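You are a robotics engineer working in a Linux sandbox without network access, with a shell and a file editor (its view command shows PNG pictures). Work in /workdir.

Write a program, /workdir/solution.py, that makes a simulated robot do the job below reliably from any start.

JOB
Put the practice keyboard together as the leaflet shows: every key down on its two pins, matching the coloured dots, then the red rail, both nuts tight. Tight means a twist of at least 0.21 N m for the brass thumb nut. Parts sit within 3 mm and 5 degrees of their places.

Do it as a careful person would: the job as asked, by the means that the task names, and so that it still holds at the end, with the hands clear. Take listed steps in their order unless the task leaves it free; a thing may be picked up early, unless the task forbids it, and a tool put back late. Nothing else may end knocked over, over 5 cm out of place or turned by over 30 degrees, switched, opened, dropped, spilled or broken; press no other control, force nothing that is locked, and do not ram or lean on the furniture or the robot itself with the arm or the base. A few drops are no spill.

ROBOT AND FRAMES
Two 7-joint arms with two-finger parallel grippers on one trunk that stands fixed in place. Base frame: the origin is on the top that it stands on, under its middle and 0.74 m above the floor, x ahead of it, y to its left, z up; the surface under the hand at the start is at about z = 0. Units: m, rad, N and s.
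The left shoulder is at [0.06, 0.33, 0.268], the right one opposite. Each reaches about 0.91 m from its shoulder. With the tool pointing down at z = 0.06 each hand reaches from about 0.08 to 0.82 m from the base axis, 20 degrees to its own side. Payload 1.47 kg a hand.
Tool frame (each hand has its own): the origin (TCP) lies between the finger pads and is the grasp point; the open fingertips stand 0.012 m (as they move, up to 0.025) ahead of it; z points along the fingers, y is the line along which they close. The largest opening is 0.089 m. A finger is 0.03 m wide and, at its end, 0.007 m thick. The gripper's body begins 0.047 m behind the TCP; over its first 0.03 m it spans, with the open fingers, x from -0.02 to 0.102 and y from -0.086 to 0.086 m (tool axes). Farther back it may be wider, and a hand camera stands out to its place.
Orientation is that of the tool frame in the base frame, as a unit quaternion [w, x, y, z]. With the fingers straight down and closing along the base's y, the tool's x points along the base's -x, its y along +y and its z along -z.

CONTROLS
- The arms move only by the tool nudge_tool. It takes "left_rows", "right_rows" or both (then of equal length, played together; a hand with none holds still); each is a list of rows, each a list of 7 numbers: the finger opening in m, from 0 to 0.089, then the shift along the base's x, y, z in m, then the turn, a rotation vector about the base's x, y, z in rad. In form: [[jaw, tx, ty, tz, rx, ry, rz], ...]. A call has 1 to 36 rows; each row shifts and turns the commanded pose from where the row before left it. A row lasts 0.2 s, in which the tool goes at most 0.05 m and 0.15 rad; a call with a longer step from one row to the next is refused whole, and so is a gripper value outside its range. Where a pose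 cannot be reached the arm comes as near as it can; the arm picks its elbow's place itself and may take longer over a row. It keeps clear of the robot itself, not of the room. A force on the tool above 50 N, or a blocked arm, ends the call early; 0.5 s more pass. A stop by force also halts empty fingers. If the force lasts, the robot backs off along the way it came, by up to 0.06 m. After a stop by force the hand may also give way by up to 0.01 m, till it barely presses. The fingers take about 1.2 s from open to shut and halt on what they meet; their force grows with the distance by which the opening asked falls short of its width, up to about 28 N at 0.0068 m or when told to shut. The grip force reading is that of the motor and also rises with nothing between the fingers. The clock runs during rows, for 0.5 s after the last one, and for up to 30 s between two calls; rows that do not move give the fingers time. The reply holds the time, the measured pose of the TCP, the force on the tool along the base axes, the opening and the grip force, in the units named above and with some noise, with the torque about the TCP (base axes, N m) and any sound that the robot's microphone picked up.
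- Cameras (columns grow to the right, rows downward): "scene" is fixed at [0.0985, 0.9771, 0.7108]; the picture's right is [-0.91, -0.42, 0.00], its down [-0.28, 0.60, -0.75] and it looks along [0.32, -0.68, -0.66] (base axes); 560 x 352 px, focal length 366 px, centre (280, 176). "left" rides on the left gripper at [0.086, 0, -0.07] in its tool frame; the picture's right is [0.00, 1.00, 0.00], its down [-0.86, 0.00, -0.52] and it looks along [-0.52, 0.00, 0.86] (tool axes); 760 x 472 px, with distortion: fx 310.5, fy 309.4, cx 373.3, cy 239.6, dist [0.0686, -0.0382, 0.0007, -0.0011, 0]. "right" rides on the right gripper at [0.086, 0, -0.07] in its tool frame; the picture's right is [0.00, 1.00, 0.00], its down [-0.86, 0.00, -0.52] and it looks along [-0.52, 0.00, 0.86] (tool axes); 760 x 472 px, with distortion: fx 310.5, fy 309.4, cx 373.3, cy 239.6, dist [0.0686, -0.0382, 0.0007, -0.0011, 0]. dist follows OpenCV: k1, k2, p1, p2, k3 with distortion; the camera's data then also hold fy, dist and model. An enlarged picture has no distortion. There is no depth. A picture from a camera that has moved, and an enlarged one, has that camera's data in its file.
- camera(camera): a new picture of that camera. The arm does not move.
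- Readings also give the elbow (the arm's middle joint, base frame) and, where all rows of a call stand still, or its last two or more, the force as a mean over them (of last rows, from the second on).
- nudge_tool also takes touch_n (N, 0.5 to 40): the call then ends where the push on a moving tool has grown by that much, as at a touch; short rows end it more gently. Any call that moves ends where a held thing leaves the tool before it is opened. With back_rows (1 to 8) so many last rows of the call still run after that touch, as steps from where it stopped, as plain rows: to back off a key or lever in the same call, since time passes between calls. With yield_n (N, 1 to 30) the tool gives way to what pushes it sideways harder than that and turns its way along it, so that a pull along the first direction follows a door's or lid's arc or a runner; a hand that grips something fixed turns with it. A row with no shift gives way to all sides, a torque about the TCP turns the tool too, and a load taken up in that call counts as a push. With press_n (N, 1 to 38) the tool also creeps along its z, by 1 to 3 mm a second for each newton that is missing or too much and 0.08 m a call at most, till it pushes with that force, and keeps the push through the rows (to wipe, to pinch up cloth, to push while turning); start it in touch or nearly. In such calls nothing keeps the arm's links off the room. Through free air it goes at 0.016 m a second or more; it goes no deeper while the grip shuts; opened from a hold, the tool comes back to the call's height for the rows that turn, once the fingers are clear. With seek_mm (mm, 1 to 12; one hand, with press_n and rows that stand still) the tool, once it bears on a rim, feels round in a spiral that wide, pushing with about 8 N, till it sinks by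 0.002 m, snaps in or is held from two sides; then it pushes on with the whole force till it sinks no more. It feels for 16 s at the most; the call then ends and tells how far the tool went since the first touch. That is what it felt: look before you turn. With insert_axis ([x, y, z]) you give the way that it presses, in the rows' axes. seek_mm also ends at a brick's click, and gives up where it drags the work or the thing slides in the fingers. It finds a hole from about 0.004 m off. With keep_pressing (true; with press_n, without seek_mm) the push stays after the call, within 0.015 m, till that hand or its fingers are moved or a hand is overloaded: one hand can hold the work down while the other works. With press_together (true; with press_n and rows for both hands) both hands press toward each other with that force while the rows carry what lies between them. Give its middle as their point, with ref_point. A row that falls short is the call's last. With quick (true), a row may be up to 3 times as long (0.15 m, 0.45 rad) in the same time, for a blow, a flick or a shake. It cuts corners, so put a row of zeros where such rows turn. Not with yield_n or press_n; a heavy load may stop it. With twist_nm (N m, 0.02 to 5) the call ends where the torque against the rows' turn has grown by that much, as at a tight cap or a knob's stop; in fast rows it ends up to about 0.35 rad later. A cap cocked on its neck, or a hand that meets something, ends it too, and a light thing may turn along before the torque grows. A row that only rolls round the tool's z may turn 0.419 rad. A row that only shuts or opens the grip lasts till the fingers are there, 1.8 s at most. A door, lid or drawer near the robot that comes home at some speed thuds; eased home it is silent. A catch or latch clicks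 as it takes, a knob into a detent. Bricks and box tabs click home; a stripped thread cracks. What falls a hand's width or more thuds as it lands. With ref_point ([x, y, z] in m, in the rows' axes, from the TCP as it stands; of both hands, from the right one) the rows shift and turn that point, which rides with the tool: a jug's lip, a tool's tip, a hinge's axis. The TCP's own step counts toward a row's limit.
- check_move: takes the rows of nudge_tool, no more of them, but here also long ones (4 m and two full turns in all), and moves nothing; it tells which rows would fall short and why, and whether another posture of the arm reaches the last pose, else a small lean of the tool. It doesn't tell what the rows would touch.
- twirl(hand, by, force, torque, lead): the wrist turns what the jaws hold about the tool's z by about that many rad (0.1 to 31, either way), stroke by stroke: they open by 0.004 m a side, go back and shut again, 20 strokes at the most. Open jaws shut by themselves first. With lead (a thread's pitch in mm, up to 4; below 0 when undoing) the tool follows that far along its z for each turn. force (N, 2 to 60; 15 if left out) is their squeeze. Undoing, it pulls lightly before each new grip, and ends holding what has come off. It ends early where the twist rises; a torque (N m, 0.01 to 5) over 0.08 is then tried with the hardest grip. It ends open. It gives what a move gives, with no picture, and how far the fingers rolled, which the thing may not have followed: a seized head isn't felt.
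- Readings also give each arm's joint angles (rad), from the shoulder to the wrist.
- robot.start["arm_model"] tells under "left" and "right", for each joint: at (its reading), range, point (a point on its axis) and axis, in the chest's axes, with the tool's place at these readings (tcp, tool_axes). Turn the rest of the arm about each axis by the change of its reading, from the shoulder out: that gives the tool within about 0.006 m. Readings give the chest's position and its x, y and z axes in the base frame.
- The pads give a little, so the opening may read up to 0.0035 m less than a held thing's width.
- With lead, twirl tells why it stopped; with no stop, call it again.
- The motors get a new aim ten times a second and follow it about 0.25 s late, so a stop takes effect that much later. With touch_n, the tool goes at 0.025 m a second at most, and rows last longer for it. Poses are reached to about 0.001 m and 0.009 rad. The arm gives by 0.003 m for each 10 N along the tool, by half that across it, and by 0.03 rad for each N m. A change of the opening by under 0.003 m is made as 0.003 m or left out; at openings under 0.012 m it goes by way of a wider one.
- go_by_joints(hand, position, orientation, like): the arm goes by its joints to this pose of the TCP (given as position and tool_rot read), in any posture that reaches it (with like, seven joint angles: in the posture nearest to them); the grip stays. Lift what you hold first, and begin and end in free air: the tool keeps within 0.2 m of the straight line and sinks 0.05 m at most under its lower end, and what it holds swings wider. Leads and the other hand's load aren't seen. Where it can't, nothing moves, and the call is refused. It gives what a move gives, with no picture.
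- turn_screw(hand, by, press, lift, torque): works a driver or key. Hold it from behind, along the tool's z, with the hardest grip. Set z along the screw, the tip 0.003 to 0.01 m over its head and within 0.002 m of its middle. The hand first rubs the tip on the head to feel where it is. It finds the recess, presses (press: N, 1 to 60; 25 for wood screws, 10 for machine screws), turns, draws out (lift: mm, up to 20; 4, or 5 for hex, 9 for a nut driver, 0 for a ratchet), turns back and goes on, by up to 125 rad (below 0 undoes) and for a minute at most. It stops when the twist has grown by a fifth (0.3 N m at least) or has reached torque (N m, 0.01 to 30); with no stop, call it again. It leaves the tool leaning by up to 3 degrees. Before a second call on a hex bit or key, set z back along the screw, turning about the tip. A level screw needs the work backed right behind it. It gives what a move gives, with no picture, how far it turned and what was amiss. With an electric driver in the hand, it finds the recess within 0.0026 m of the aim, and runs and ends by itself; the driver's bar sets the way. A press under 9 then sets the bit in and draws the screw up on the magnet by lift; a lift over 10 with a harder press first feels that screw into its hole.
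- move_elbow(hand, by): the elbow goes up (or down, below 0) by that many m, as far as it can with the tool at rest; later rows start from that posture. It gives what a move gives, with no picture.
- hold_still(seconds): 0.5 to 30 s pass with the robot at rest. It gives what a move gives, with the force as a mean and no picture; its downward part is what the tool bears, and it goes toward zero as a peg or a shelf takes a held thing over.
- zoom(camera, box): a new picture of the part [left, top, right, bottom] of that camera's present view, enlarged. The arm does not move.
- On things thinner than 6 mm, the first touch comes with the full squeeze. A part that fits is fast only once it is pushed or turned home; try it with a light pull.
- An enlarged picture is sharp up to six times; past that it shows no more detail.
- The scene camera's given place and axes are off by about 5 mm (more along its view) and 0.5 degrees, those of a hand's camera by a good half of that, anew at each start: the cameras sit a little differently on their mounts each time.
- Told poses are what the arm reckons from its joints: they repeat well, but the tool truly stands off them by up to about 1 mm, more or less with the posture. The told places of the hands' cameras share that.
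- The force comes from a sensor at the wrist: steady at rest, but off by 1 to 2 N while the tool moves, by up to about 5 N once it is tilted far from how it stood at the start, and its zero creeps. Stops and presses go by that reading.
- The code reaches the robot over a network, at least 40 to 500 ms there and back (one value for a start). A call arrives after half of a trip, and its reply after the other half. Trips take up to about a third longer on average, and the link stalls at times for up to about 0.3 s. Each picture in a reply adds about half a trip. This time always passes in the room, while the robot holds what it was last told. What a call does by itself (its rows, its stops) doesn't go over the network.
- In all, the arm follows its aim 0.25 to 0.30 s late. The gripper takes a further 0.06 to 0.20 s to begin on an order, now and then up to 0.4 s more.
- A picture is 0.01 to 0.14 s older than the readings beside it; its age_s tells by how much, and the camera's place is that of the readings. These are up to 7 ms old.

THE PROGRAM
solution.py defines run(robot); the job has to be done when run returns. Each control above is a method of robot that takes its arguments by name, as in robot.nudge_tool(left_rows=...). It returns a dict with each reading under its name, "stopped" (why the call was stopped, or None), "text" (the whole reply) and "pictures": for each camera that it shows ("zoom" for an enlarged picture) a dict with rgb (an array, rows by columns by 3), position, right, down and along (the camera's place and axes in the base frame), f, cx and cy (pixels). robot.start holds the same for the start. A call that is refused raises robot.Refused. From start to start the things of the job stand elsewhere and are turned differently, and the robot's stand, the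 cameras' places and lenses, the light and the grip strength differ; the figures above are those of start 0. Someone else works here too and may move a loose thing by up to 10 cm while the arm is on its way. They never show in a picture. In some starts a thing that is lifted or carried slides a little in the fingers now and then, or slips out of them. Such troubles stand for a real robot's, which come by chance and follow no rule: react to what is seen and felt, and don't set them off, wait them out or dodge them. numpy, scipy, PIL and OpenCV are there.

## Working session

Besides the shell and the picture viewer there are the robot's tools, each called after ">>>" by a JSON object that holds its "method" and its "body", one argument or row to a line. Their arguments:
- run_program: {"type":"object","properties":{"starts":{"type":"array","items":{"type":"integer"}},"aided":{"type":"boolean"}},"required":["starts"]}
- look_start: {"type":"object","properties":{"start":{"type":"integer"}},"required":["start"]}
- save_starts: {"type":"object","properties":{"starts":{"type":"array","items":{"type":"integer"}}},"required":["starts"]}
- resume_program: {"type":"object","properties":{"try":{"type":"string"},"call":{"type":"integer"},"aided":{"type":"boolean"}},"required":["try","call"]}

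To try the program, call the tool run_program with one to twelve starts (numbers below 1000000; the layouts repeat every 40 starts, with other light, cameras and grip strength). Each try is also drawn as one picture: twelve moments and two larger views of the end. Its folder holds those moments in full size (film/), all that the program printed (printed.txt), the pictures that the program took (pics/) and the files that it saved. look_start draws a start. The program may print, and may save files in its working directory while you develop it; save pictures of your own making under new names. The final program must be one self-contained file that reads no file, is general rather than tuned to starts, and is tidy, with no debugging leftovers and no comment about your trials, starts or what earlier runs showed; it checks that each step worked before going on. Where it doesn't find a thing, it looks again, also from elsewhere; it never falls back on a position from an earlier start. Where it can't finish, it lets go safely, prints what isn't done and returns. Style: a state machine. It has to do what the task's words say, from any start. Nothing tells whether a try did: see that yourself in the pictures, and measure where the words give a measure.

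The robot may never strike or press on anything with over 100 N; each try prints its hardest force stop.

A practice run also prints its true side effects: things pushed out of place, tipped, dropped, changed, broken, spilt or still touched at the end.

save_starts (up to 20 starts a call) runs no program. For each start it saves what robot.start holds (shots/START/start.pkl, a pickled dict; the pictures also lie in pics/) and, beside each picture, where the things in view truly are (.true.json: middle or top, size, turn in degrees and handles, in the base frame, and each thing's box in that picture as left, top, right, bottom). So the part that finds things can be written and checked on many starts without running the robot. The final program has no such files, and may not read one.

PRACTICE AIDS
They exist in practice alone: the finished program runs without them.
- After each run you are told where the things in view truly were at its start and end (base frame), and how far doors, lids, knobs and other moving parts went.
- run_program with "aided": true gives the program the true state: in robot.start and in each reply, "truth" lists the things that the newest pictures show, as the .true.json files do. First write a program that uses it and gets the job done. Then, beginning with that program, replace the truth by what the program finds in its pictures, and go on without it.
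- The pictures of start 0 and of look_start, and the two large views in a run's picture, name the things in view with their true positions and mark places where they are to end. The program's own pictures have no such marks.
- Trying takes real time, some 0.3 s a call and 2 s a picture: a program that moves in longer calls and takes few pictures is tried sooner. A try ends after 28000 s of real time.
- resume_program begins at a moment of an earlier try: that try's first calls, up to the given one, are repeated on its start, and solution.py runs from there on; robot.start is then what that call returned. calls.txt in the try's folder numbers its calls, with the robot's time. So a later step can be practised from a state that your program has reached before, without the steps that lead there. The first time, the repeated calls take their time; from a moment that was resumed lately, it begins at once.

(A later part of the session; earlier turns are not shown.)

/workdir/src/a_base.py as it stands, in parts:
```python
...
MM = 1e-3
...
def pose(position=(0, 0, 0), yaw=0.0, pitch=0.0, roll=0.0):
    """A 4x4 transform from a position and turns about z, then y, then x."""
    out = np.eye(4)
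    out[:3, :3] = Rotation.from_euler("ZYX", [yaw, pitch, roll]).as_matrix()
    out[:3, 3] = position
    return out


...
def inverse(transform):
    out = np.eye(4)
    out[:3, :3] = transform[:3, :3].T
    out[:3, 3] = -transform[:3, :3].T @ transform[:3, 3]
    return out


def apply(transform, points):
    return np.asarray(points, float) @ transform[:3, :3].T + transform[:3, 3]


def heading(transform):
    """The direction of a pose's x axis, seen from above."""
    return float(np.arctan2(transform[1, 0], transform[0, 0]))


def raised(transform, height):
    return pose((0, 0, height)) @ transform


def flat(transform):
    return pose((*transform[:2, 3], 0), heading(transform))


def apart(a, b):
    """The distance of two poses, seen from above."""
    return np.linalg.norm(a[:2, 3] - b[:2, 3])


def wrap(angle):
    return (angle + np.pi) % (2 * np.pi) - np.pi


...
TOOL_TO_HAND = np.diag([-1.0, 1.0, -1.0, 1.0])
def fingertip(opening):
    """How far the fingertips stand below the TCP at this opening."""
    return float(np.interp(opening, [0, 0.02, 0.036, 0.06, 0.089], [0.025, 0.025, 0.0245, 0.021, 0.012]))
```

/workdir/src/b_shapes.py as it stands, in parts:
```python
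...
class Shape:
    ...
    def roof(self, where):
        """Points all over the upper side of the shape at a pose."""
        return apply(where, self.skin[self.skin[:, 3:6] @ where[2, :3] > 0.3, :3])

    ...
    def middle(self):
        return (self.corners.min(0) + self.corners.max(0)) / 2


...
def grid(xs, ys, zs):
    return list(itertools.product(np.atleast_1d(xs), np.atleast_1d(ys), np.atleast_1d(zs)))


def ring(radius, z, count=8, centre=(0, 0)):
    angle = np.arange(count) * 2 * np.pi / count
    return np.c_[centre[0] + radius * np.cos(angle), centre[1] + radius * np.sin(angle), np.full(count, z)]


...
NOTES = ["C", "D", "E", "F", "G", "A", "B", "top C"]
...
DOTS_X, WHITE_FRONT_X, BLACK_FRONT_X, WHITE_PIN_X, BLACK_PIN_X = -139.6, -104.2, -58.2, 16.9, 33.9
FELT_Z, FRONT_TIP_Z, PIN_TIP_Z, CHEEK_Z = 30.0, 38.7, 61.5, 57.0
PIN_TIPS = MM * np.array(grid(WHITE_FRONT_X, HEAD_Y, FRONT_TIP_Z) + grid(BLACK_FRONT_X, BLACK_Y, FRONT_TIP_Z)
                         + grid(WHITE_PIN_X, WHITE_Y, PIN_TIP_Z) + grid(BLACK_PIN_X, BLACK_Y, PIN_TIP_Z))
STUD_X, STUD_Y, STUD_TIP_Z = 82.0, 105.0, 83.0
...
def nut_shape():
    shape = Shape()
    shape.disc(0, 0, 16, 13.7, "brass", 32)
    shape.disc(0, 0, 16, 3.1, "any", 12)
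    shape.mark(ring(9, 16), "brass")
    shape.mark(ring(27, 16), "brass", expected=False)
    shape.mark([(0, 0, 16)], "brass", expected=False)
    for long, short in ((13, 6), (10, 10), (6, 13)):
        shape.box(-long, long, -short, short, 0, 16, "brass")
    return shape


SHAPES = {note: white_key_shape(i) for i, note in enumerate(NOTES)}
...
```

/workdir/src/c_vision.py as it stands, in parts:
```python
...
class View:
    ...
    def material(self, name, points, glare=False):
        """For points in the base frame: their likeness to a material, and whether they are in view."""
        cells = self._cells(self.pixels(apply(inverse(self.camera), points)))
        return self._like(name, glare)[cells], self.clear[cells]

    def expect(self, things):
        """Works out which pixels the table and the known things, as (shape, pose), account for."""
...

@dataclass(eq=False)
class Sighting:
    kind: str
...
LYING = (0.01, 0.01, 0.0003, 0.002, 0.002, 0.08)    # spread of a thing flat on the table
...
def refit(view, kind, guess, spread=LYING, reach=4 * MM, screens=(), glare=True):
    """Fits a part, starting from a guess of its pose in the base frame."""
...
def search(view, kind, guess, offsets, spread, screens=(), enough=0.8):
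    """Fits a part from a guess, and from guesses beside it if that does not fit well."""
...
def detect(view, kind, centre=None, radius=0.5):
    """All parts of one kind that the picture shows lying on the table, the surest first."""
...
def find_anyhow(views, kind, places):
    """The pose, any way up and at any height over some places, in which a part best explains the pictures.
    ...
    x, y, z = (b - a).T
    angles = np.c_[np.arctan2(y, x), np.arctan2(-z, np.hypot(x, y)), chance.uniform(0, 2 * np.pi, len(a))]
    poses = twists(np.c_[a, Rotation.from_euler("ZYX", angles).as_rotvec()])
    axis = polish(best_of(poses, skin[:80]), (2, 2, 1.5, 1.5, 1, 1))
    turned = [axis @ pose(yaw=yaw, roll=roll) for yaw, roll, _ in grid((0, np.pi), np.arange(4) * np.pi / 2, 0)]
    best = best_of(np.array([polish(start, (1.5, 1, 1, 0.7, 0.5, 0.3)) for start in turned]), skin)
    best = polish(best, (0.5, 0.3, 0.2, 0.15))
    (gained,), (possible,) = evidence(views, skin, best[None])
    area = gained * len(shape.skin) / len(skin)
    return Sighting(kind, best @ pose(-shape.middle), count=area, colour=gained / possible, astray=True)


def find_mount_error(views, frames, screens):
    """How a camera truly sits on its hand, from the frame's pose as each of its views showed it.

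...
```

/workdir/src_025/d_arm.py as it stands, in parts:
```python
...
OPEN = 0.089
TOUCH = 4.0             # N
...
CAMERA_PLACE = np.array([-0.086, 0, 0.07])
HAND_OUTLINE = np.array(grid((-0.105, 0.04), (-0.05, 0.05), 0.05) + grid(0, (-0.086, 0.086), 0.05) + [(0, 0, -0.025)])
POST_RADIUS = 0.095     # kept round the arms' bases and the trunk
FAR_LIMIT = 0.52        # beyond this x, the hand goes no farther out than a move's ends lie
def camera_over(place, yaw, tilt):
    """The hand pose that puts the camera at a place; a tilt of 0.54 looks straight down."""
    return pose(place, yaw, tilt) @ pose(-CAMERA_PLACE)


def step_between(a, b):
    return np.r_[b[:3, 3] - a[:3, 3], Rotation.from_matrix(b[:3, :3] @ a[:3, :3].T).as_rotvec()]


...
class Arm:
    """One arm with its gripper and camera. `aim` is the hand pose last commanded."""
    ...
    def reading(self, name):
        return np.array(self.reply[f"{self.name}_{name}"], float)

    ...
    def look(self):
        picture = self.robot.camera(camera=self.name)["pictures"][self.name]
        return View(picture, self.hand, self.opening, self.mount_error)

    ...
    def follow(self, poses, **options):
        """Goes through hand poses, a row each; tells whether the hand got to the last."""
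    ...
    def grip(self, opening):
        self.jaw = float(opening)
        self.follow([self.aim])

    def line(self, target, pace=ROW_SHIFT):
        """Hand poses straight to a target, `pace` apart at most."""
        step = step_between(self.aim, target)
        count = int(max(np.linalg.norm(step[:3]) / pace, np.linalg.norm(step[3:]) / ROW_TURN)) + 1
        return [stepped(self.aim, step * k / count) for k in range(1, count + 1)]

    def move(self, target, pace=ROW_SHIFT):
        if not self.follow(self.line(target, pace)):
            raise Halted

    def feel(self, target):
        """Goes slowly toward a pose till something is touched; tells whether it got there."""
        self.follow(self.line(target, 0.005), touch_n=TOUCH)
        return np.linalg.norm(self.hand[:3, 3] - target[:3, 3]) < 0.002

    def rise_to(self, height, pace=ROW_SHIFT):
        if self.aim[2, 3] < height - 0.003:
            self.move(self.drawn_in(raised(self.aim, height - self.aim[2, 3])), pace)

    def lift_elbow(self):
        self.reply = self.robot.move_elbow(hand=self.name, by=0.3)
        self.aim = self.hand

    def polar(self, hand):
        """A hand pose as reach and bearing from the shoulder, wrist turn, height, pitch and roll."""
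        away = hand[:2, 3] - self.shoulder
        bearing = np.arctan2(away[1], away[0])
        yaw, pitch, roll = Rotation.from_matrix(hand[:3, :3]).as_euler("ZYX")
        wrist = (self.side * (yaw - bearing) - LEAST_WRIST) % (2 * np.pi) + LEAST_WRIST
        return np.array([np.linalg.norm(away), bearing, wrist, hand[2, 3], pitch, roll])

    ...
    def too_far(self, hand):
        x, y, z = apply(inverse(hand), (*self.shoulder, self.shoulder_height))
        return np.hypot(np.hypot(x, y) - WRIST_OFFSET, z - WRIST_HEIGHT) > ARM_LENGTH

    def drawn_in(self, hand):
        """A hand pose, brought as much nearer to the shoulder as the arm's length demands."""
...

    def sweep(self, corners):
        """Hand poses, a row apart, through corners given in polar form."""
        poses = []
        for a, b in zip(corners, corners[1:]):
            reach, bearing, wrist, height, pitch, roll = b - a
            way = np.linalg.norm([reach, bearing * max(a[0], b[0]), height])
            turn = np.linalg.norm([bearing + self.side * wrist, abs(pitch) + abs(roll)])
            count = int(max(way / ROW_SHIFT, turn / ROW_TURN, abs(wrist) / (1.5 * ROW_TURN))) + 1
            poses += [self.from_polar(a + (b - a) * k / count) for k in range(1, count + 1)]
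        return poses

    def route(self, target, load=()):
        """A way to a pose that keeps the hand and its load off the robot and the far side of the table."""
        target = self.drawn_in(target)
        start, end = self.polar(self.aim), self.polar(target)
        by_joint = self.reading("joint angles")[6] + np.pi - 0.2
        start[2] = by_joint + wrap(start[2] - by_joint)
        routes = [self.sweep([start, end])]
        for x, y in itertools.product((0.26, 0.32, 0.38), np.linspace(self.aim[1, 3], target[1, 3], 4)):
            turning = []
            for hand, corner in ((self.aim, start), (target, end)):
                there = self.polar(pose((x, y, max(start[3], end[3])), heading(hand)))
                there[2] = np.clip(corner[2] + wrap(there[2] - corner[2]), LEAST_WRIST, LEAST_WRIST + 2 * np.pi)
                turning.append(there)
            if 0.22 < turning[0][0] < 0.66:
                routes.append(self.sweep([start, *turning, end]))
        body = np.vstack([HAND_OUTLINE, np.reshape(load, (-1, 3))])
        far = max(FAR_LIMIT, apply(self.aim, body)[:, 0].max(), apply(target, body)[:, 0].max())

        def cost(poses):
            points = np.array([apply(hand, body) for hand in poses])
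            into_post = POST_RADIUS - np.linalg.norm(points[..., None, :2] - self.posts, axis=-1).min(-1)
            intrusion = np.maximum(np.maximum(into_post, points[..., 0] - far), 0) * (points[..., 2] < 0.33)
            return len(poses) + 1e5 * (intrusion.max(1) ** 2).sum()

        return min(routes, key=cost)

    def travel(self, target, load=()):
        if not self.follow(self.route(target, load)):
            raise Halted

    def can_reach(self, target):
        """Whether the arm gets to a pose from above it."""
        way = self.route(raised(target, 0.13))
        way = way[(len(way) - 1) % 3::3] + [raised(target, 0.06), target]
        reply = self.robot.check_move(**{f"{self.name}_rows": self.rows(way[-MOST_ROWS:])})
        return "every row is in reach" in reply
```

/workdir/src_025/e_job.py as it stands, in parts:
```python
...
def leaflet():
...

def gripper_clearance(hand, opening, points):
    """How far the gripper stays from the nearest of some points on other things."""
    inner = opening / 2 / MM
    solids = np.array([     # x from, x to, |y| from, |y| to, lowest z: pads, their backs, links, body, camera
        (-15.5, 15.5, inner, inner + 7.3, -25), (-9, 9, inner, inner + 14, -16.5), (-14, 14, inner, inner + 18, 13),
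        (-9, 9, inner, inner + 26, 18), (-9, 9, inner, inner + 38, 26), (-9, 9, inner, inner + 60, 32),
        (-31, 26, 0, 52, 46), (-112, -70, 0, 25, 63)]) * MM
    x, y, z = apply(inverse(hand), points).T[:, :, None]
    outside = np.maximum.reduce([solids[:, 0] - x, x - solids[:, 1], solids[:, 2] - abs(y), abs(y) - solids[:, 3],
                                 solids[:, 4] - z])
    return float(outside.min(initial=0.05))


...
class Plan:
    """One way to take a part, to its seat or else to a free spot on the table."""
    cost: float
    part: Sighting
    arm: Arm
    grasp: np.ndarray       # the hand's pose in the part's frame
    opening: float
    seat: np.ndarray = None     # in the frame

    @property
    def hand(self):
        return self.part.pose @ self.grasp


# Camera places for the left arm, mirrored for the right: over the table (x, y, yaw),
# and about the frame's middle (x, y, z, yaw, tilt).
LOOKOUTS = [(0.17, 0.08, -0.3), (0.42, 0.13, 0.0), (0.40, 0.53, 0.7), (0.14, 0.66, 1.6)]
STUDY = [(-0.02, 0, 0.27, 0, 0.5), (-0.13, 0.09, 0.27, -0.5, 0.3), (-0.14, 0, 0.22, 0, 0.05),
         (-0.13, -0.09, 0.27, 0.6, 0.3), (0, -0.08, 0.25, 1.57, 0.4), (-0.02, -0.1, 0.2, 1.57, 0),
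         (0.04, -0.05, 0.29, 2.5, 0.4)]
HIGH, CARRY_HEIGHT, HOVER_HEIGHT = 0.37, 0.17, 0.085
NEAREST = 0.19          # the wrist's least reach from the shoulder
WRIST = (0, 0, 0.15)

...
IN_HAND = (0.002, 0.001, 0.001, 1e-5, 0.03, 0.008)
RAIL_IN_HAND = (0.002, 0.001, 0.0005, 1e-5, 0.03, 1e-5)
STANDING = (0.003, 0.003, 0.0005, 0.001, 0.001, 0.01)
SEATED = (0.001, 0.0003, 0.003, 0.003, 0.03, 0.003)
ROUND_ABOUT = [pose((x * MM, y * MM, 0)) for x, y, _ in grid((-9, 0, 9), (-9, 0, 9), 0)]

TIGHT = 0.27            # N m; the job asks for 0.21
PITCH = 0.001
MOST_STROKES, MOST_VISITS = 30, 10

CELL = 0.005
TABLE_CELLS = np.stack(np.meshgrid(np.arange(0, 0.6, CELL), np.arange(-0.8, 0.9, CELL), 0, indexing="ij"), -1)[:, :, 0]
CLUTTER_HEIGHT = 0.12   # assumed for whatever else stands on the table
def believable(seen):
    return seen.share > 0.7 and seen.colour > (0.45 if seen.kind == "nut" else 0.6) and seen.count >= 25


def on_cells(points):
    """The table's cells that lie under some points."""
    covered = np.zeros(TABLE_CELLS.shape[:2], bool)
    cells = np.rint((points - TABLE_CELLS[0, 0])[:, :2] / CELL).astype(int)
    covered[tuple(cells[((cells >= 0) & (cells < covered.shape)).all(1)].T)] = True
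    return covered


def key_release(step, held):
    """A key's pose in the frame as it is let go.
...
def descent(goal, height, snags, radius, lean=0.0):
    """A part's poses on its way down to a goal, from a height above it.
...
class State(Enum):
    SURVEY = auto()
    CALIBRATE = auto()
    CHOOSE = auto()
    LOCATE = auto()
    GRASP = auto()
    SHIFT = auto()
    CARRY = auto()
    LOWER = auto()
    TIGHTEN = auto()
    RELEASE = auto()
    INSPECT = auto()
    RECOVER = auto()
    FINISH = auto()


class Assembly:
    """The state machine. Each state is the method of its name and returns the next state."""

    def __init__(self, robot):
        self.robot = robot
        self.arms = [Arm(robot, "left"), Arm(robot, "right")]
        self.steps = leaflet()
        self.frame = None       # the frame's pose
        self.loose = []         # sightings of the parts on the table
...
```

```bash
cd /workdir; python3 - <<'E'
def rep(a,b):
    global s
    assert s.count(a)==1,(s.count(a),a); s=s.replace(a,b)
def cut(a,b,new):
    global s
    i=s.index(a); j=s.index(b,i) if b else len(s); s=s[:i]+new+s[j:]
p='src/b_shapes.py'; s=open(p).read()
rep("((13, 6), (10, 10), (6, 13))","((13.7, 4), (10, 10), (4, 13.7))")
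open(p,'w').write(s)

p='src/c_vision.py'; s=open(p).read()
rep('''    area = gained * len(shape.skin) / len(skin)
''','''    area = gained * len(shape.skin) / len(skin)
    if kind in ("rail", "nut") and best[2, 2] < 0:
        best = best @ pose(roll=np.pi)
    if kind == "nut":
        best = best @ pose(yaw=np.arctan2(-best[2, 0], best[2, 1]))
''')
open(p,'w').write(s)

p='src/d_arm.py'; s=open(p).read()
cut('HAND_OUTLINE =','POST_RADIUS','''HAND_OUTLINE = MM * np.vstack([grid((-105, 40), (-50, 50), 50), grid(0, (-86, 86), 50), grid(0, 0, -25),
                               ring(50, 130), ring(65, 230)])
USUAL_JOINTS = [0.6, -0.6, -0.2, 2.3, -0.1, 1.4, -2.4]
HIGH = 0.37             # above everything on the table
''')
rep("HIGH = 0.37             # above everything on the table\nPOST_RADIUS = 0.095     # kept round the arms' bases and the trunk",
    "HIGH = 0.37             # above everything on the table\nPOST_RADIUS = 0.095     # kept round the arms' bases and the trunk")
rep('''        """Goes slowly toward a pose till something is touched; tells whether it got there."""
        self.follow(self.line(target, 0.005), touch_n=TOUCH)
        return np.linalg.norm(self.hand[:3, 3] - target[:3, 3]) < 0.002
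''','''        """Goes slowly toward a pose till something is touched; returns by how much it fell short."""
        self.follow(self.line(target, 0.005), touch_n=TOUCH)
        return np.linalg.norm(self.hand[:3, 3] - target[:3, 3])

    def withdraw(self, distance=0.04):
        self.move(self.drawn_in(backed(self.aim, distance)), 0.015)
''')
cut('    def lift_elbow','    def polar','''    def unwind(self, load=()):
        """Takes the arm back to its usual posture, if its shoulder has wound up over many moves."""
        joints = self.reading("joint angles")
        if abs(joints[0] - USUAL_JOINTS[0]) < 1.1 and abs(joints[2]) < 2.2:
            return
        usual = pose((0.33, 0.25 * self.side, HIGH), 0.45 * self.side)
        self.follow(self.route(usual, load))
        turn = np.roll(Rotation.from_matrix((usual @ TOOL_TO_HAND)[:3, :3]).as_quat(), 1)
        self.reply = self.robot.go_by_joints(hand=self.name, position=usual[:3, 3].tolist(),
                                             orientation=turn.tolist(), like=USUAL_JOINTS)
        self.aim = self.hand

''')
rep('''def step_between(a, b):''','''def backed(hand, distance):
    return hand @ pose((0, 0, distance))


def step_between(a, b):''')
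rep('''    def sweep(self, corners):''','''    def intrusion(self, hand, body=HAND_OUTLINE, far=np.inf):
        """How deep the hand comes into the room kept round the posts, or beyond `far` along x."""
        points = apply(hand, body)
        into_post = POST_RADIUS - np.linalg.norm(points[:, None, :2] - self.posts, axis=-1).min(-1)
        beyond = (points[:, 0] - far) * (points[:, 2] < 0.3)
        return max((into_post * (points[:, 2] < 0.42)).max(), beyond.max(), 0)

    def lookout(self, place, yaw, back, height):
        """A hand pose from which the camera looks at a place on the table, as near to the wish as the room allows."""
        def candidate(turn, farther):
            tilt = 0.54 - np.arctan2(back + farther, height)
            hand = pose((*place[:2], 0), yaw + turn) @ camera_over((-back - farther, 0, height), 0, tilt)
            reach, _, wrist = self.polar(hand)[:3]
            awkward = self.intrusion(hand, far=FAR_LIMIT + 0.02) + max(0.24 - reach, 0)
            awkward += apart(hand, self.drawn_in(hand)) + 0.02 * (wrist < 0.1 or wrist > 5.4)
            return 0.06 * abs(turn) + abs(farther) + 10 * awkward, hand

        options = itertools.product(np.arange(-6, 6) * np.pi / 6, (0, 0.06, 0.12, 0.18))
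        return min((candidate(*option) for option in options), key=lambda entry: entry[0])[1]

    def sweep(self, corners):''')
cut('''        far = max(FAR_LIMIT, apply(self.aim''','''    def travel(self''','''        far = max(FAR_LIMIT, apply(self.aim, body)[:, 0].max(), apply(target, body)[:, 0].max())
        return min(routes, key=lambda way: len(way) + 1e5 * sum(self.intrusion(hand, body, far) ** 2 for hand in way))

''')
cut('''        way = self.route(raised(target, 0.13))''','''        reply = self.robot.check_move''','''        way = self.route(raised(backed(target, 0.05), 0.08))
        way = way[(len(way) - 1) % 3::3] + [backed(target, 0.05), target, raised(target, 0.13)]
''')
rep('''"""Whether the arm gets to a pose from above it."""''','''"""Whether the arm gets down to a pose and up again."""''')
open(p,'w').write(s)

p='src/e_job.py'; s=open(p).read()
cut('@dataclass\nclass Hold:','def gripper_clearance','''def fitting_places(kind):
    """Where along a part it is gripped to be put in its seat, the best place first.

    Keys are held behind the balance pins and clear of the studs.
    """
    if kind in ("rail", "nut"):
        return np.arange(-15, -80, -15) * MM if kind == "rail" else np.zeros(1)
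    in_frame = np.array([55, 60] if kind in (NOTES[0], NOTES[-1]) else [55, 65, 75, 85])
    return (in_frame - (BLACK_PIN_X if kind == "black" else WHITE_PIN_X)) * MM


def moving_places(kind):
    """Where along a part it can be gripped just to move it."""
    ends = SHAPES[kind].corners[:, 0]
    return np.zeros(1) if kind == "nut" else np.linspace(ends.min() + 0.008, ends.max() - 0.008, 18)


class Grasp:
    """A way to hold a part: at a place along it, from above its top or some quarter turns round its length."""

    def __init__(self, kind, along, quarter=0, yaw=0.0, pitch=0.0):
        self.along, self.quarter, self.pitch = along, quarter, pitch
        face, skin = pose(roll=quarter * np.pi / 2), SHAPES[kind].skin[:, :3]
        section = apply(inverse(face), skin[np.abs(skin[:, 0] - along) < 0.016])
        (_, left, bottom), (_, right, top) = section.min(0), section.max(0)
        depth = {"rail": 0.009, "nut": 0.012}.get(kind, 0.008)
        tips = bottom + np.clip(top - bottom - depth, 0.003 + 0.015 * abs(np.sin(pitch)), 0.012)
        self.width = right - left
        self.hand = backed(face @ pose((along, (left + right) / 2, tips), yaw, pitch), fingertip(self.width))


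''')
cut('''    grasp: np.ndarray       # the hand's''','''# Camera places''','''    grasp: Grasp
    opening: float
    seat: np.ndarray = None     # in the frame

    @property
    def hand(self):
        return self.part.pose @ self.grasp.hand


''')
rep('''HIGH, CARRY_HEIGHT, HOVER_HEIGHT = 0.37, 0.17, 0.085
NEAREST = 0.19          # the wrist's least reach from the shoulder
''','''CARRY_HEIGHT, HOVER = 0.17, 0.05
MEETING = (0.33, 0, 0.17)   # where one hand passes a part to the other
NEAREST = 0.17          # the wrist's least reach from the shoulder
''')
rep("MOST_STROKES, MOST_VISITS = 30, 10","MOST_STROKES, MOST_VISITS = 45, 14")
rep("0, 0.6, CELL), np.arange(-0.8, 0.9, CELL)","0, 0.65, CELL), np.arange(-0.85, 0.9, CELL)")
rep('''    CHOOSE = auto()
''','''    CHOOSE = auto()
    HUNT = auto()
''')
rep('''    SHIFT = auto()
''','''    HANDOVER = auto()
    SHIFT = auto()
''')
cut('class Assembly:',None,'')
open(p,'w').write(s)
E
cat > src/f_machine.py <<'E'
class Assembly:
    """The state machine. Each state is the method of its name and returns the next state."""

    def __init__(self, robot):
        self.robot = robot
        self.arms = [Arm(robot, "left"), Arm(robot, "right")]
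        self.steps = leaflet()
        self.frame = None       # the frame's pose
        self.loose = []         # sightings of the parts that are not fitted yet
        self.leads = []         # places where a missing part may lie
        self.unfound = Counter()    # the parts that the last survey did not see
        self.viewed = np.zeros(TABLE_CELLS.shape[:2], bool)
        self.bare = np.zeros(TABLE_CELLS.shape[:2], bool)       # where the table's top has been seen
        self.foreign = np.zeros(TABLE_CELLS.shape[:2], bool)    # where other things stand, or the table ends
        self.arm, self.step, self.plan = self.arms[0], self.steps[0], None
        self.held = None        # the part's pose in the hand, while one is held
        self.screw = None       # the hand's place on a nut that sits on its stud and is not tight yet
        self.failed = []        # hand poses at which a grasp came to nothing
        self.visits = Counter()

    def run(self):
        state = State.SURVEY
        while state is not State.FINISH and self.visits[state] < MOST_VISITS * (4 if state is State.CHOOSE else 1):
            self.visits[state] += 1
            try:
                state = getattr(self, state.name.lower())()
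            except (Halted, self.robot.Refused):
                state = State.RECOVER
        self.finish()

    # ------------------------------------------------------------ what is where

    def needed(self):
        return Counter(step.kind for step in self.steps if not step.fitted)

    def missing(self):
        return self.needed() - Counter(seen.kind for seen in self.loose)

    def screens(self):
        """What stands in the frame and may hide other things."""
        return [(SHAPES[step.kind], self.frame @ step.seat) for step in self.steps if step.fitted]

    def things(self, but=None):
        """The frame and all parts whose places are known, as (shape, pose)."""
        loose = [(SHAPES[seen.kind], seen.pose) for seen in self.loose if seen is not but]
        return [(SHAPES["frame"], self.frame), *self.screens(), *loose]

    def obstacles(self, but=None):
        """Points on top of these things."""
        return np.vstack([apply(self.frame, PIN_TIPS), *(shape.roof(where) for shape, where in self.things(but))])

    def in_frame(self, points):
        return (np.abs(apply(inverse(self.frame), points)[..., :2]) < (0.15, 0.113)).all(-1)

    def by_robot(self, radius):
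        """The table's cells round the arms' bases and the trunk."""
        return np.linalg.norm(TABLE_CELLS[..., None, :2] - self.arm.posts, axis=-1).min(-1) < radius

    def clutter(self):
        """The cells under whatever else stands on the table."""
        return self.foreign & self.viewed & ~self.by_robot(POST_RADIUS)

    def map_foreign(self):
        """Notes where no view has shown the table over a broad patch, though no part lies there."""
        known = on_cells(self.obstacles()) | self.in_frame(TABLE_CELLS)
        unseen = ~self.bare & (distance_transform_edt(~known) * CELL > 0.02)
        self.foreign = binary_opening(unseen, np.ones((6, 6)))

    def take_stock(self, view, kinds, centre=None, radius=0.5):
        """Notes the parts of these kinds that a picture shows on the table, and returns them."""
        like, shown = view.material("table", TABLE_CELLS)
        self.viewed |= shown
        self.bare |= shown & (like > 0.5)
        found = [seen for kind in kinds for seen in detect(view, kind, centre, radius)
                 if believable(seen) and min(arm.polar(seen.pose)[0] for arm in self.arms) < 0.8]
        if any(step.fitted for step in self.steps):
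            eye, nearer = view.camera[:3, 3], 1 - FELT_Z * MM / view.camera[2, 3]
            found = [seen for seen in found
                     if seen.kind == "dots" or not self.in_frame(eye + nearer * (seen.pose[:3, 3] - eye))]
        for seen in found:
            def same(other):
                near = apart(other.pose, seen.pose) < 0.018
                return other.kind == seen.kind and (near or seen.kind not in ("black", "nut"))
            if all(other.merit < seen.merit for other in self.loose if same(other)):
                self.loose = [other for other in self.loose if not same(other)] + [seen]
        return found

    def find_missing(self, views, cells, kinds):
        """The best account that a part of one of these kinds gives of what some pictures show over some cells."""
        for view in views:
            view.expect(self.things())
        places = TABLE_CELLS[cells & ~self.foreign & ~self.by_robot(0.07)]
        return max((find_anyhow(views, kind, places) for kind in kinds), key=lambda seen: seen.count * seen.colour)

    def lose(self, part):
        self.loose = [seen for seen in self.loose if seen is not part]
        self.leads.append(part.middle)

    def holds_part(self):
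        return self.arm.jaw == 0 and self.arm.opening > 0.005

    def see_held(self, view):
        """Measures the part in the fingers; tells whether it was seen there."""
        kind, pads = self.plan.part.kind, backed(self.plan.grasp.hand, -0.02)
        slides = [pads @ pose((x * MM, 0, z * MM), 0, pitch) @ inverse(pads)
                  for x, z, pitch in grid((-14, -7, 0, 7, 14), (-4, 0), (-0.15, 0, 0.15))]
        seen = search(view, kind, view.hand @ self.held, slides, RAIL_IN_HAND if kind == "rail" else IN_HAND)
        found = seen.share > 0.5 and seen.ends > 0.4
        if found:
            self.held = inverse(view.hand) @ seen.pose
        return found

    def see_frame(self, view, screens=()):
        """Measures the frame again; tells whether it was seen at or near its last place."""
        screens = [*self.screens(), *screens]
        seen = search(view, "dots", self.frame, ROUND_ABOUT, STANDING, screens, 0.7)
        found = seen.share > 0.6 and seen.count > 60
        if found:
            self.frame = refit(view, "frame", seen.pose, STANDING, 1.5 * MM, screens).pose
        return found

    def find_frame(self):
        """Looks for the frame from higher up, in case it has been moved."""
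        side = 0.1 * np.cos(2.0 * sum(self.visits.values()))
        place = np.array([min(self.frame[0, 3], 0.42) - 0.08, self.frame[1, 3] + side, 0.45])
        self.arm.travel(camera_over(place, heading(self.arm.aim), 0.4), self.load())
        for seen in detect(self.arm.look(), "dots", self.frame[:2, 3], 0.3)[:1]:
            if believable(seen):
                self.frame = flat(seen.pose)

    def load(self):
        return () if self.held is None else apply(self.held, SHAPES[self.plan.part.kind].corners)

    # ------------------------------------------------------------ planning

    def ways(self, part, arm):
        """Grasps of a part, each with the seat that it serves, if any, and what speaks against it."""
        kind, seat, spins = part.kind, self.step.seat, np.arange(16) * np.pi / 8
        places = () if part.astray else fitting_places(kind)
        for along in places:
            against = abs(along - places[0])
            if kind == "nut":
                for yaw in spins:
                    yield Grasp(kind, 0, 0, yaw), seat @ pose(yaw=arm.side * np.pi / 2 - heading(self.frame) - yaw), 0
            elif kind == "rail":
                for turn in (0, np.pi):
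                    yield Grasp(kind, along), seat @ pose(yaw=turn), against
                    yield Grasp(kind, -along, 0, np.pi), seat @ pose(yaw=turn), against
            else:
                yield Grasp(kind, along), seat, against
        for quarter in (0, 1, -1, 2):
            if (part.pose @ pose(roll=quarter * np.pi / 2))[2, 2] < 0.55:
                continue
            yaws = spins if kind == "nut" and quarter == 0 else (0, np.pi)
            for along, yaw, pitch in itertools.product(moving_places(kind), yaws, (0, 0.25, -0.25, 0.5, -0.5)):
                against = 1 + 3 * abs(along) + abs(pitch) + 0.5 * abs(quarter)
                yield Grasp(kind, along, quarter, yaw, pitch), None, against

    def plans(self, part, arm):
        """The ways to take a part that are in an arm's reach, with their costs."""
        points = np.vstack([self.obstacles(part), TABLE_CELLS[::2, ::2].reshape(-1, 3) - (0, 0, 0.003)])
        points, clutter = (points[np.linalg.norm(points[:, :2] - part.middle[:2], axis=1) < 0.26]
                           for points in (points, TABLE_CELLS[self.clutter()] + (0, 0, CLUTTER_HEIGHT)))
        margins = (0.009, 0.006, 0.003) if part.astray else (0.006, 0.002) if part.kind == "nut" else (0.0035, 0.002)
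        for grasp, seat, cost in self.ways(part, arm):
            hand = part.pose @ grasp.hand
            reach = onward = np.linalg.norm(apply(hand, WRIST)[:2] - arm.shoulder)
            if seat is not None:
                pick, place = arm.polar(hand), arm.polar(self.frame @ seat @ grasp.hand)
                onward = place[0]
                cost += 0.02 * abs(pick[2] - place[2]) + 0.02 * abs(place[2] - np.pi)
                if arm.too_far(self.frame @ seat @ grasp.hand):
                    continue
            if reach < NEAREST or hand[2, 2] < 0.6 or arm.too_far(hand) or arm.too_far(backed(hand, HOVER)):
                continue
            cost += max(reach, onward) + 2 * max(0.26 - reach, 0) + 2 * (1 - hand[2, 2]) + 100 * arm.intrusion(hand)
            cost += 2 * sum(apart(other, hand) < 0.009 and np.trace(inverse(other) @ hand) > 3.97 for other in self.failed)
            for margin in margins:
                room = gripper_clearance(hand, grasp.width + 2 * margin, points)
                if room > 0.002:
                    break
            cost += 20 * max(0.006 - room, 0) + 1500 * min(max(0.0005 - room, 0), 0.004) + 100 * (margins[0] - margin)
            cost += 150 * min(max(-gripper_clearance(hand, grasp.width + 2 * margin, clutter), 0), 0.02)
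            yield Plan(cost, part, arm, grasp, grasp.width + 2 * margin, seat)

    def best_plan(self, parts, arms):
        """The cheapest plan that an arm can carry out; that arm is given the room for it."""
        plans = [plan for part in parts for arm in arms for plan in self.plans(part, arm)]
        for plan in sorted(plans, key=lambda plan: plan.cost)[:40]:
            self.use(plan.arm)
            from_posts = np.linalg.norm(plan.arm.posts - plan.hand[:2, 3], axis=1).min()
            easy = from_posts > 0.27 and plan.arm.polar(plan.hand)[0] < 0.6 and plan.hand[2, 2] > 0.99
            if easy or plan.arm.can_reach(plan.hand):
                return plan
        return None

    def free_spot(self, hand):
        """A pose on the table for the held part, with room round it and in easy reach of the hand that holds it so."""
        free = self.bare & ~on_cells(self.obstacles()) & ~self.in_frame(TABLE_CELLS) & ~self.by_robot(POST_RADIUS)
        free &= TABLE_CELLS[..., 0] < FAR_LIMIT
        room = distance_transform_edt(np.pad(free, 1))[1:-1, 1:-1] * CELL
        room = np.minimum(room, distance_transform_edt(~self.clutter()) * CELL / 3)
        fitter = min(self.arms, key=lambda other: other.polar(self.frame @ self.step.seat)[0])
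        places, spots = TABLE_CELLS[::2, ::2].reshape(-1, 3), []
        for yaw in heading(self.frame) + np.arange(12) * np.pi / 6:
            turned = pose(yaw=yaw)
            under = (places[:, None] + apply(turned, SHAPES[self.plan.part.kind].corners) - TABLE_CELLS[0, 0]) / CELL
            least = map_coordinates(room, [under[..., 0], under[..., 1]], order=0).min(1)
            cost = 30 * np.maximum(0.03 - least, 0) + 0.03 * abs(wrap(yaw - heading(self.frame)))
            cost += 0.3 * np.linalg.norm(places[:, :2] - self.frame[:2, 3], axis=1)
            for user, wrist in ((self.arm, apply(turned @ hand, WRIST)), (fitter, np.zeros(3))):
                reach = np.linalg.norm((places + wrist)[:, :2] - user.shoulder, axis=1)
                from_posts = np.linalg.norm((places + wrist)[:, None, :2] - user.posts, axis=-1).min(1)
                cost += 20 * np.maximum(np.abs(reach - 0.44) - 0.19, 0) + 20 * np.maximum(0.21 - from_posts, 0)
            spots.append((cost.min(), pose(places[cost.argmin()], yaw)))
        return min(spots, key=lambda spot: spot[0])[1]

    def release_pose(self):
        """The held part's pose in the frame as it is let go."""
        if self.step.kind == "nut":
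            return raised(self.plan.seat, 0.004)
        return self.plan.seat if self.step.kind == "rail" else key_release(self.step, self.held)

    # ------------------------------------------------------------ small actions

    def park(self, arm):
        parked = pose((0.25, 0.62 * arm.side, HIGH), 1.3 * arm.side)
        if np.linalg.norm(arm.aim[:3, 3] - parked[:3, 3]) > 0.02:
            arm.rise_to(HIGH - 0.1)
            arm.unwind()
            arm.rise_to(HIGH)
            arm.travel(parked)

    def use(self, arm):
        """Makes room for one arm by parking the other at its own side."""
        for self.arm in self.arms:
            if self.arm is not arm:
                self.park(self.arm)
        self.arm = arm

    def let_go(self):
        self.held = None
        self.arm.grip(self.arm.opening + 0.006)

    def lift(self):
        """Takes the held part straight up, till all of it is clear of the things on the table."""
        lowest = apply(self.arm.aim, self.load())[:, 2].min()
        self.arm.rise_to(max(CARRY_HEIGHT, self.arm.aim[2, 3] + 0.11 - lowest))

    # ------------------------------------------------------------ states

    def survey(self):
        """Looks over the whole table for the frame and the loose parts."""
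        aside = 0.03 * np.sin(2.0 * (self.visits[State.SURVEY] - 1))
        self.loose, views = [], []
        for arm in self.arms:
            arm.jaw = OPEN
            arm.rise_to(HIGH)
        for arm in self.arms:
            self.use(arm)
            arm.unwind()
            for x, y, yaw in LOOKOUTS:
                arm.follow(arm.route(camera_over((x + abs(aside), (y + aside) * arm.side, 0.46), yaw * arm.side, 0.3)))
                views.append(arm.look())
                self.take_stock(views[-1], ["dots", *self.needed()])
        found, self.loose = sorted(self.loose, key=lambda seen: -seen.share * seen.colour), []
        for seen in found:
            if seen.kind == "dots":
                self.frame = flat(seen.pose)
            elif self.missing()[seen.kind]:
                self.loose.append(seen)
        if self.frame is None:
            return State.SURVEY
        if not self.plan:
            self.map_foreign()
        self.unfound = self.missing()
        traces = [self.find_missing(views, self.viewed, [kind]) for kind in self.unfound]
        self.leads = [trace.middle for trace in traces if trace.count > 0]
        return State.CALIBRATE

    def calibrate(self):
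        """Finds how each camera sits on its hand, from the frame seen under several turns."""
        for arm in self.arms[::-1]:
            if arm.calibrated:
                continue
            self.use(arm)
            views, frames = [], []
            for x, y, z, yaw, tilt in STUDY:
                arm.follow(arm.route(pose(self.frame[:3, 3]) @ camera_over((x, y * arm.side, z), yaw * arm.side, tilt)))
                view = arm.look()
                seen = search(view, "frame", flat(self.frame), ROUND_ABOUT, LYING, self.screens(), 0.72)
                if seen.share > 0.6:
                    self.frame = refit(view, "frame", seen.pose, screens=self.screens()).pose
                    views.append(view)
                    frames.append(self.frame)
            if len(views) < 4:
                return State.SURVEY
            mount_error, frame, share = find_mount_error(views, frames, self.screens())
            if share < 0.6:
                return State.SURVEY
            arm.mount_error, arm.calibrated, self.frame = mount_error, True, frame
        return State.CHOOSE

    def choose(self):
        """Takes the leaflet's next step, and settles the part and the arm for it. Fallen parts are seen to first."""
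        step = next((step for step in self.steps if not step.fitted), None)
        if step is None:
            return State.FINISH
        if step is not self.step:
            self.step, self.visits, self.failed = step, Counter(), []
        self.arm.rise_to(CARRY_HEIGHT)
        self.unfound &= self.missing()
        if self.missing() and self.leads:
            return State.HUNT
        self.leads = []
        if self.missing() - self.unfound:
            return State.SURVEY
        astray = sorted((seen for seen in self.loose if seen.astray), key=lambda seen: -seen.middle[2])
        for parts in [*([seen] for seen in astray), [seen for seen in self.loose if seen.kind == step.kind]]:
            plan = self.best_plan(parts, self.arms)
            if plan is not None:
                self.plan = plan
                plan.arm.unwind()
                return State.GRASP if plan.part.astray else State.LOCATE
        return State.SURVEY

    def hunt(self):
        """Looks from four sides at a place where a missing part may lie, any way up and on top of anything."""
        place = self.leads.pop()
        self.use(min(self.arms, key=lambda arm: abs(np.linalg.norm(place[:2] - arm.shoulder) - 0.42)))
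        arm, views = self.arm, []
        arm.jaw = OPEN
        arm.unwind()
        for turn in 0.7 + 0.25 * np.sin(2.0 * self.visits[State.HUNT]) + np.arange(4) * 1.45:
            arm.follow(arm.route(arm.lookout(place, arm.polar(pose(place))[1] + turn * arm.side, 0.13, 0.35)))
            views.append(arm.look())
        near = [seen for seen in self.loose if np.linalg.norm((seen.middle - place)[:2]) < 0.2]
        self.loose = [seen for seen in self.loose if seen not in near]
        self.loose += filter(None, (confirm_upright(views, seen) for seen in near))
        cells = np.linalg.norm((TABLE_CELLS - place)[..., :2], axis=-1) < 0.22
        while self.missing():
            seen = self.find_missing(views, cells, self.missing())
            if seen.colour < BORNE_OUT:
                break
            self.loose.append(confirm_upright(views, seen) or seen)
        return State.CHOOSE

    def locate(self):
        """Looks at the chosen part and its neighbours from close by, and from elsewhere if it is not there."""
        arm, expected = self.arm, self.plan.part
        arm.jaw = OPEN
        self.loose.remove(expected)
        for turn, back, height in ((0, 0.06, 0.26), (0.8, 0.1, 0.45)):
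            arm.follow(arm.route(arm.lookout(expected.pose[:3, 3], heading(self.plan.hand) + turn, back, height)))
            view = arm.look()
            found = self.take_stock(view, [expected.kind], expected.pose[:2, 3], 0.28)
            if not self.missing()[expected.kind]:
                break
        near = [seen for seen in found if apart(seen.pose, expected.pose) < 0.02]
        if not near:
            self.leads.append(expected.middle)
            return State.CHOOSE
        part = near[0]
        self.loose = [seen for seen in self.loose if seen.kind != part.kind or apart(seen.pose, part.pose) > 0.018]
        for other in self.loose:
            if apart(other.pose, part.pose) < 0.25 and not other.astray:
                seen = refit(view, other.kind, flat(other.pose), reach=7 * MM)
                if seen.share > 0.6 and seen.count > 40:
                    other.pose = seen.pose
        self.loose.append(part)
        plan = self.best_plan([part], [arm])
        if plan is None:
            return State.CHOOSE
        self.plan = plan
        return State.GRASP

    def grasp(self):
        """Grips the part. One that is missed more than once is looked for afresh."""
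        arm, plan = self.arm, self.plan
        self.failed.append(plan.hand)
        if not self.close_on_part():
            arm.grip(max(arm.opening + 0.004 * (arm.jaw == 0), plan.opening))
            arm.withdraw()
            if plan.part.astray or len(self.failed) > 1:
                self.lose(plan.part)
            return State.CHOOSE
        self.failed.pop()
        self.loose.remove(plan.part)
        self.held = inverse(plan.grasp.hand)
        if plan.seat is not None:
            return State.CARRY
        return State.HANDOVER if plan.grasp.quarter and plan.part.kind != "nut" else State.SHIFT

    def close_on_part(self):
        """Goes down to the part, checks its place once more if it is to be fitted, and shuts the fingers."""
        arm, plan = self.arm, self.plan
        hover = backed(plan.hand, HOVER)
        arm.jaw = plan.opening
        arm.travel(raised(hover, max(CARRY_HEIGHT - hover[2, 3], 0.04)))
        if arm.feel(hover) > 0.002:
            return False
        if plan.seat is not None:
            seen = refit(arm.look(), plan.part.kind, flat(plan.part.pose), reach=3 * MM)
            if seen.share < 0.5 or seen.colour < 0.2 or seen.ends < 0.4 or apart(seen.pose, plan.part.pose) > 0.004:
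                return False
            plan.part.pose = flat(seen.pose)
        if arm.feel(plan.hand) > (0.004 if plan.part.astray else 0.002):
            return False
        arm.grip(0)
        return abs(arm.opening - plan.grasp.width) < 0.004

    def handover(self):
        """Rights a toppled part by a quarter turn: it is held out aslant, and the other hand takes it by its next face."""
        giver, plan, given = self.arm, self.plan, self.plan.grasp
        taker = next(arm for arm in self.arms if arm is not giver)
        way = -np.copysign(1, given.along)
        taken = Grasp(plan.part.kind, given.along + 0.11 * way, given.quarter - np.sign(given.quarter), np.pi * (way > 0))
        between = pose(roll=-(given.quarter + taken.quarter) * np.pi / 4) @ pose((-(given.along + taken.along) / 2, 0, 0))
        where = max((pose(MEETING, yaw) @ between for yaw in (0, np.pi)),
                    key=lambda option: (option @ given.hand)[1, 2] * giver.side)
        self.lift()
        giver.travel(where @ given.hand, self.load())
        taker.jaw = taken.width + 0.035
        taker.travel(backed(where @ taken.hand, 0.09))
        if taker.feel(where @ taken.hand) < 0.004:
            taker.grip(0)
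        passed = taker.jaw == 0 and abs(taker.opening - taken.width) < 0.005
        if passed:
            self.arm, self.held, plan.arm, plan.grasp = taker, inverse(taken.hand), taker, taken
        free = giver if passed else taker
        free.grip(free.opening + 0.025)
        free.withdraw(0.09)
        self.use(self.arm)
        return State.HANDOVER if passed and taken.quarter else State.SHIFT

    def shift(self):
        """Sets the part down at a free spot. A nut that is held on its rim is leant over, so that it falls flat."""
        arm, kind, grasp = self.arm, self.plan.part.kind, self.plan.grasp
        lying = pose(roll=-grasp.quarter * (np.pi / 2 - 0.7 * (kind == "nut")))
        lying = raised(lying, -apply(lying, SHAPES[kind].corners)[:, 2].min())
        spot = self.free_spot(lying @ grasp.hand)
        self.lift()
        arm.travel(raised(spot @ lying @ grasp.hand, 0.12), self.load())
        if not grasp.quarter:
            self.see_held(arm.look())
        arm.feel(raised(spot @ lying, -0.001) @ inverse(self.held))
        self.let_go()
        self.loose.append(Sighting(kind, spot))
        if grasp.quarter:
            self.lose(self.loose[-1])
        arm.withdraw()
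        return State.CHOOSE

    def carry(self):
        """Brings the part over the frame and measures both in one picture."""
        arm, kind, again = self.arm, self.step.kind, self.visits[State.CARRY] - 1
        hand = self.plan.seat @ self.plan.grasp.hand
        place = (-0.04, 0.6 * hand[1, 3] + 0.03 * np.sin(2.0 * again), 0.27)
        self.lift()
        arm.travel(self.frame @ camera_over(place, heading(hand), 0.4), self.load())
        view = arm.look()
        if not self.holds_part() or not self.see_held(view):
            return State.RECOVER
        if not self.see_frame(view, [(SHAPES[kind], view.hand @ self.held)]):
            self.find_frame()
            return State.CARRY
        return State.LOWER

    def lower(self):
        """Lowers the part on its pins or studs, circling over their tips where the fit is close."""
        arm, kind, again = self.arm, self.step.kind, self.visits[State.LOWER] - 1
        goal = self.release_pose()
        tips = (STUD_TIP_Z if kind in ("rail", "nut") else PIN_TIP_Z) * MM - goal[2, 3]
        snags, radius, lean, ends = [(tips - 0.004, tips + 0.002)], again % 5 * 0.45 * MM, 0, [(0, 0, 0)]
        if kind == "rail":
            snags, radius = [(tips - 0.007, tips + 0.005)], 0.7 * MM + radius / 2
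            lean, ends = -0.03 * np.sign(self.plan.grasp.along), grid((-0.105, 0.105), 0, 0)
        elif kind == "nut":
            radius += 0.6 * MM
        else:
            snags, ends = snags + [(0, 0.007)], grid((-0.105, 0), 0, 0)
        top = snags[0][1]
        arm.move(self.frame @ raised(goal, top + 0.004) @ pose(pitch=lean) @ inverse(self.held))
        if not self.see_held(arm.look()):
            return State.RECOVER
        goal = self.release_pose()
        way = [self.frame @ part @ inverse(self.held) for part in descent(goal, top, snags, radius, lean)]
        arm.follow(way, touch_n=TOUCH + 2 * (radius > 0))
        view = arm.look()
        if not self.holds_part():
            return State.RECOVER
        seen = self.see_held(view)
        self.short = short = (apply(inverse(self.frame) @ view.hand @ self.held, ends) - apply(goal, ends))[:, 2].max()
        if not seen or short > (0.005 if kind == "rail" else 0.003 if kind != "nut" else 0.004):
            arm.move(raised(arm.aim, top + 0.01), 0.01)
            return State.SHIFT if again % 5 == 4 else State.CARRY
        if kind == "nut":
            self.screw = pose((arm.aim @ self.held)[:3, 3] + (0, 0, self.plan.grasp.hand[2, 3]))
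            return State.TIGHTEN
        return State.RELEASE

    def tighten(self):
        """Screws the nut down stroke by stroke, till two strokes in a row end at the twist asked for."""
        arm, lowest = self.arm, self.step.seat[2, 3] + self.plan.grasp.hand[2, 3]
        bearing = arm.polar(self.screw)[1] + 0.15 * arm.side
        yaws = np.linspace(*sorted((bearing, 1.75 * arm.side), reverse=True), 20)
        if self.held is None:
            arm.jaw = self.plan.opening
            arm.travel(raised(self.screw @ pose(yaw=yaws[0]), 0.04))
            arm.feel(self.screw @ pose(yaw=yaws[0]))
        stops = 0
        for _ in range(MOST_STROKES):
            self.let_go()
            arm.move(self.screw @ pose(yaw=yaws[0]))
            arm.grip(0)
            if abs(arm.opening - self.plan.grasp.width) > 0.004:
                self.leads.append(self.screw[:3, 3])
                self.screw = None
                return State.RECOVER
            sunk = np.minimum(PITCH * (yaws[0] - yaws) / (2 * np.pi), max(self.screw[2, 3] - lowest, 0))
            arm.follow([self.screw @ pose((0, 0, -z), yaw) for yaw, z in zip(yaws[1:], sunk[1:])], twist_nm=TIGHT)
            self.screw = raised(self.screw, -np.interp(-heading(arm.hand), -yaws, sunk))
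            stops = stops + 1 if "torque" in (arm.reply["stopped"] or "") else 0
            if stops == 2:
                return State.RELEASE
        self.let_go()
        return State.FINISH

    def release(self):
        self.let_go()
        self.arm.withdraw()
        return State.INSPECT

    def inspect(self):
        """Looks whether the part lies in its seat. If three views do not show it there, it is fitted anew."""
        arm, step, again = self.arm, self.step, (self.visits[State.INSPECT] - 1) % 3
        y = step.seat[1, 3]
        aside = 0.4 * y if step.kind in ("rail", "nut") else y - np.copysign(0.11, y)
        yaw = heading(self.plan.seat @ self.plan.grasp.hand) + (0, 0.4, -0.4)[again]
        arm.rise_to(0.14)
        arm.travel(self.frame @ camera_over((-0.045, aside, 0.27 + 0.02 * again), yaw, 0.4))
        view = arm.look()
        if not self.see_frame(view, [(SHAPES[step.kind], self.frame @ step.seat)]):
            self.find_frame()
            return State.INSPECT
        seat = self.frame @ step.seat
        seen = refit(view, step.kind, seat, SEATED, screens=self.screens())
        points = SHAPES[step.kind].corners
        self.off = off = np.abs(apply(inverse(seat) @ seen.pose, points) - points).max(0)
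        step.fitted = seen.share > 0.6 and seen.colour > 0.2 and off.max() < 0.003
        if step.fitted:
            self.screw = None
            return State.CHOOSE
        if again < 2:
            return State.INSPECT
        self.leads.append(seat[:3, 3])
        return State.CHOOSE if self.screw is None else State.TIGHTEN

    def recover(self):
        """After a move that was stopped or a part that is not where it was: backs off and takes stock."""
        arm = self.arm
        arm.grip(arm.jaw)
        if self.held is not None and not self.holds_part():
            self.leads.append(apply(arm.hand @ self.held, SHAPES[self.plan.part.kind].middle))
            self.held = None
        if self.held is None:
            arm.grip(min(max(arm.opening + 0.004, 0.015), OPEN))
        arm.follow(arm.line(raised(arm.aim, max(CARRY_HEIGHT - arm.aim[2, 3], 0.03)), 0.02))
        self.use(arm)
        arm.unwind(self.load())
        if self.held is not None:
            return State.SHIFT if self.plan.seat is None or self.visits[State.RECOVER] % 2 == 0 else State.CARRY
        if self.screw is not None:
            return State.TIGHTEN
        return State.CHOOSE if all(arm.calibrated for arm in self.arms) else State.SURVEY

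    def finish(self):
        """Puts down what is still held, takes the hands away and tells what is not done."""
        try:
            if self.held is not None and self.holds_part():
                self.shift()
            for arm in self.arms:
                self.park(arm)
        except (Halted, self.robot.Refused):
            print("A hand could not be moved clear.")
        for step in self.steps:
            if not step.fitted:
                print(f"Not done: {step.name}")


def run(robot):
    Assembly(robot).run()
E
python3 - <<'E'
p='/workdir/src/e_job.py'; s=open(p).read()
s=s.replace('''def on_cells(points):''','''def confirm_upright(views, part):
    """The part as the best of some pictures shows it standing on the table, if one does."""
    if part.pose[2, 2] < 0.95 or part.pose[2, 3] > 0.005:
        return None
    fits = [refit(view, part.kind, flat(part.pose), reach=7 * MM) for view in views]
    fits = [seen for seen in fits if believable(seen) and seen.share > (0.85 if part.astray else 0.7)]
    return max(fits, key=lambda seen: seen.merit, default=None)


def on_cells(points):''')
s=s.replace('''TIGHT = 0.27''','''BORNE_OUT = 0.2         # least share of a fallen part that the pictures have to bear out
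TIGHT = 0.27''')
open(p,'w').write(s)
E
grep -n "tilted" runs/025_start{1,2,7,9}/log.txt | cut -c1-150; for s in 1 2 7 9; do grep -n "^survey" runs/025_start$s/log.txt | head -3 | tr '\n' ';' | cut -c1-250; echo; done
```

```text
runs/025_start1/log.txt:183:      ? tilted 61 white a key [0.444, -0.071, 0.058] 164.0 12
runs/025_start2/log.txt:72:      ? tilted 33 white d key [0.377, 0.244, 0.009] -3.0 90
runs/025_start7/log.txt:314:      ? tilted 101 black key [0.414, 0.127, 0.006] 52.0 90
runs/025_start9/log.txt:225:      ? tilted 72 white top c key [0.38, 0.415, 0.011] 6.0 90
1:survey call 0 t 0 white key C left elbow z 0.5519;182:survey call 195 t 346.1 white key A right elbow z 0.5651;188:survey call 214 t 389.3 white key A right elbow z 0.561;

1:survey call 0 t 0 white key C left elbow z 0.5639;71:survey call 85 t 183.9 white key D left elbow z 0.562;77:survey call 103 t 227.5 white key D right elbow z 0.561;

1:survey call 0 t 0 white key C left elbow z 0.5361;94:survey call 107 t 199.9 white key E right elbow z 0.5618;360:survey call 363 t 638.8 black key 5 left elbow z 0.5119;

1:survey call 0 t 0 white key C left elbow z 0.557;224:survey call 234 t 426.7 white key top C left elbow z 0.554;230:survey call 252 t 459.9 white key top C right elbow z 0.5609;
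```

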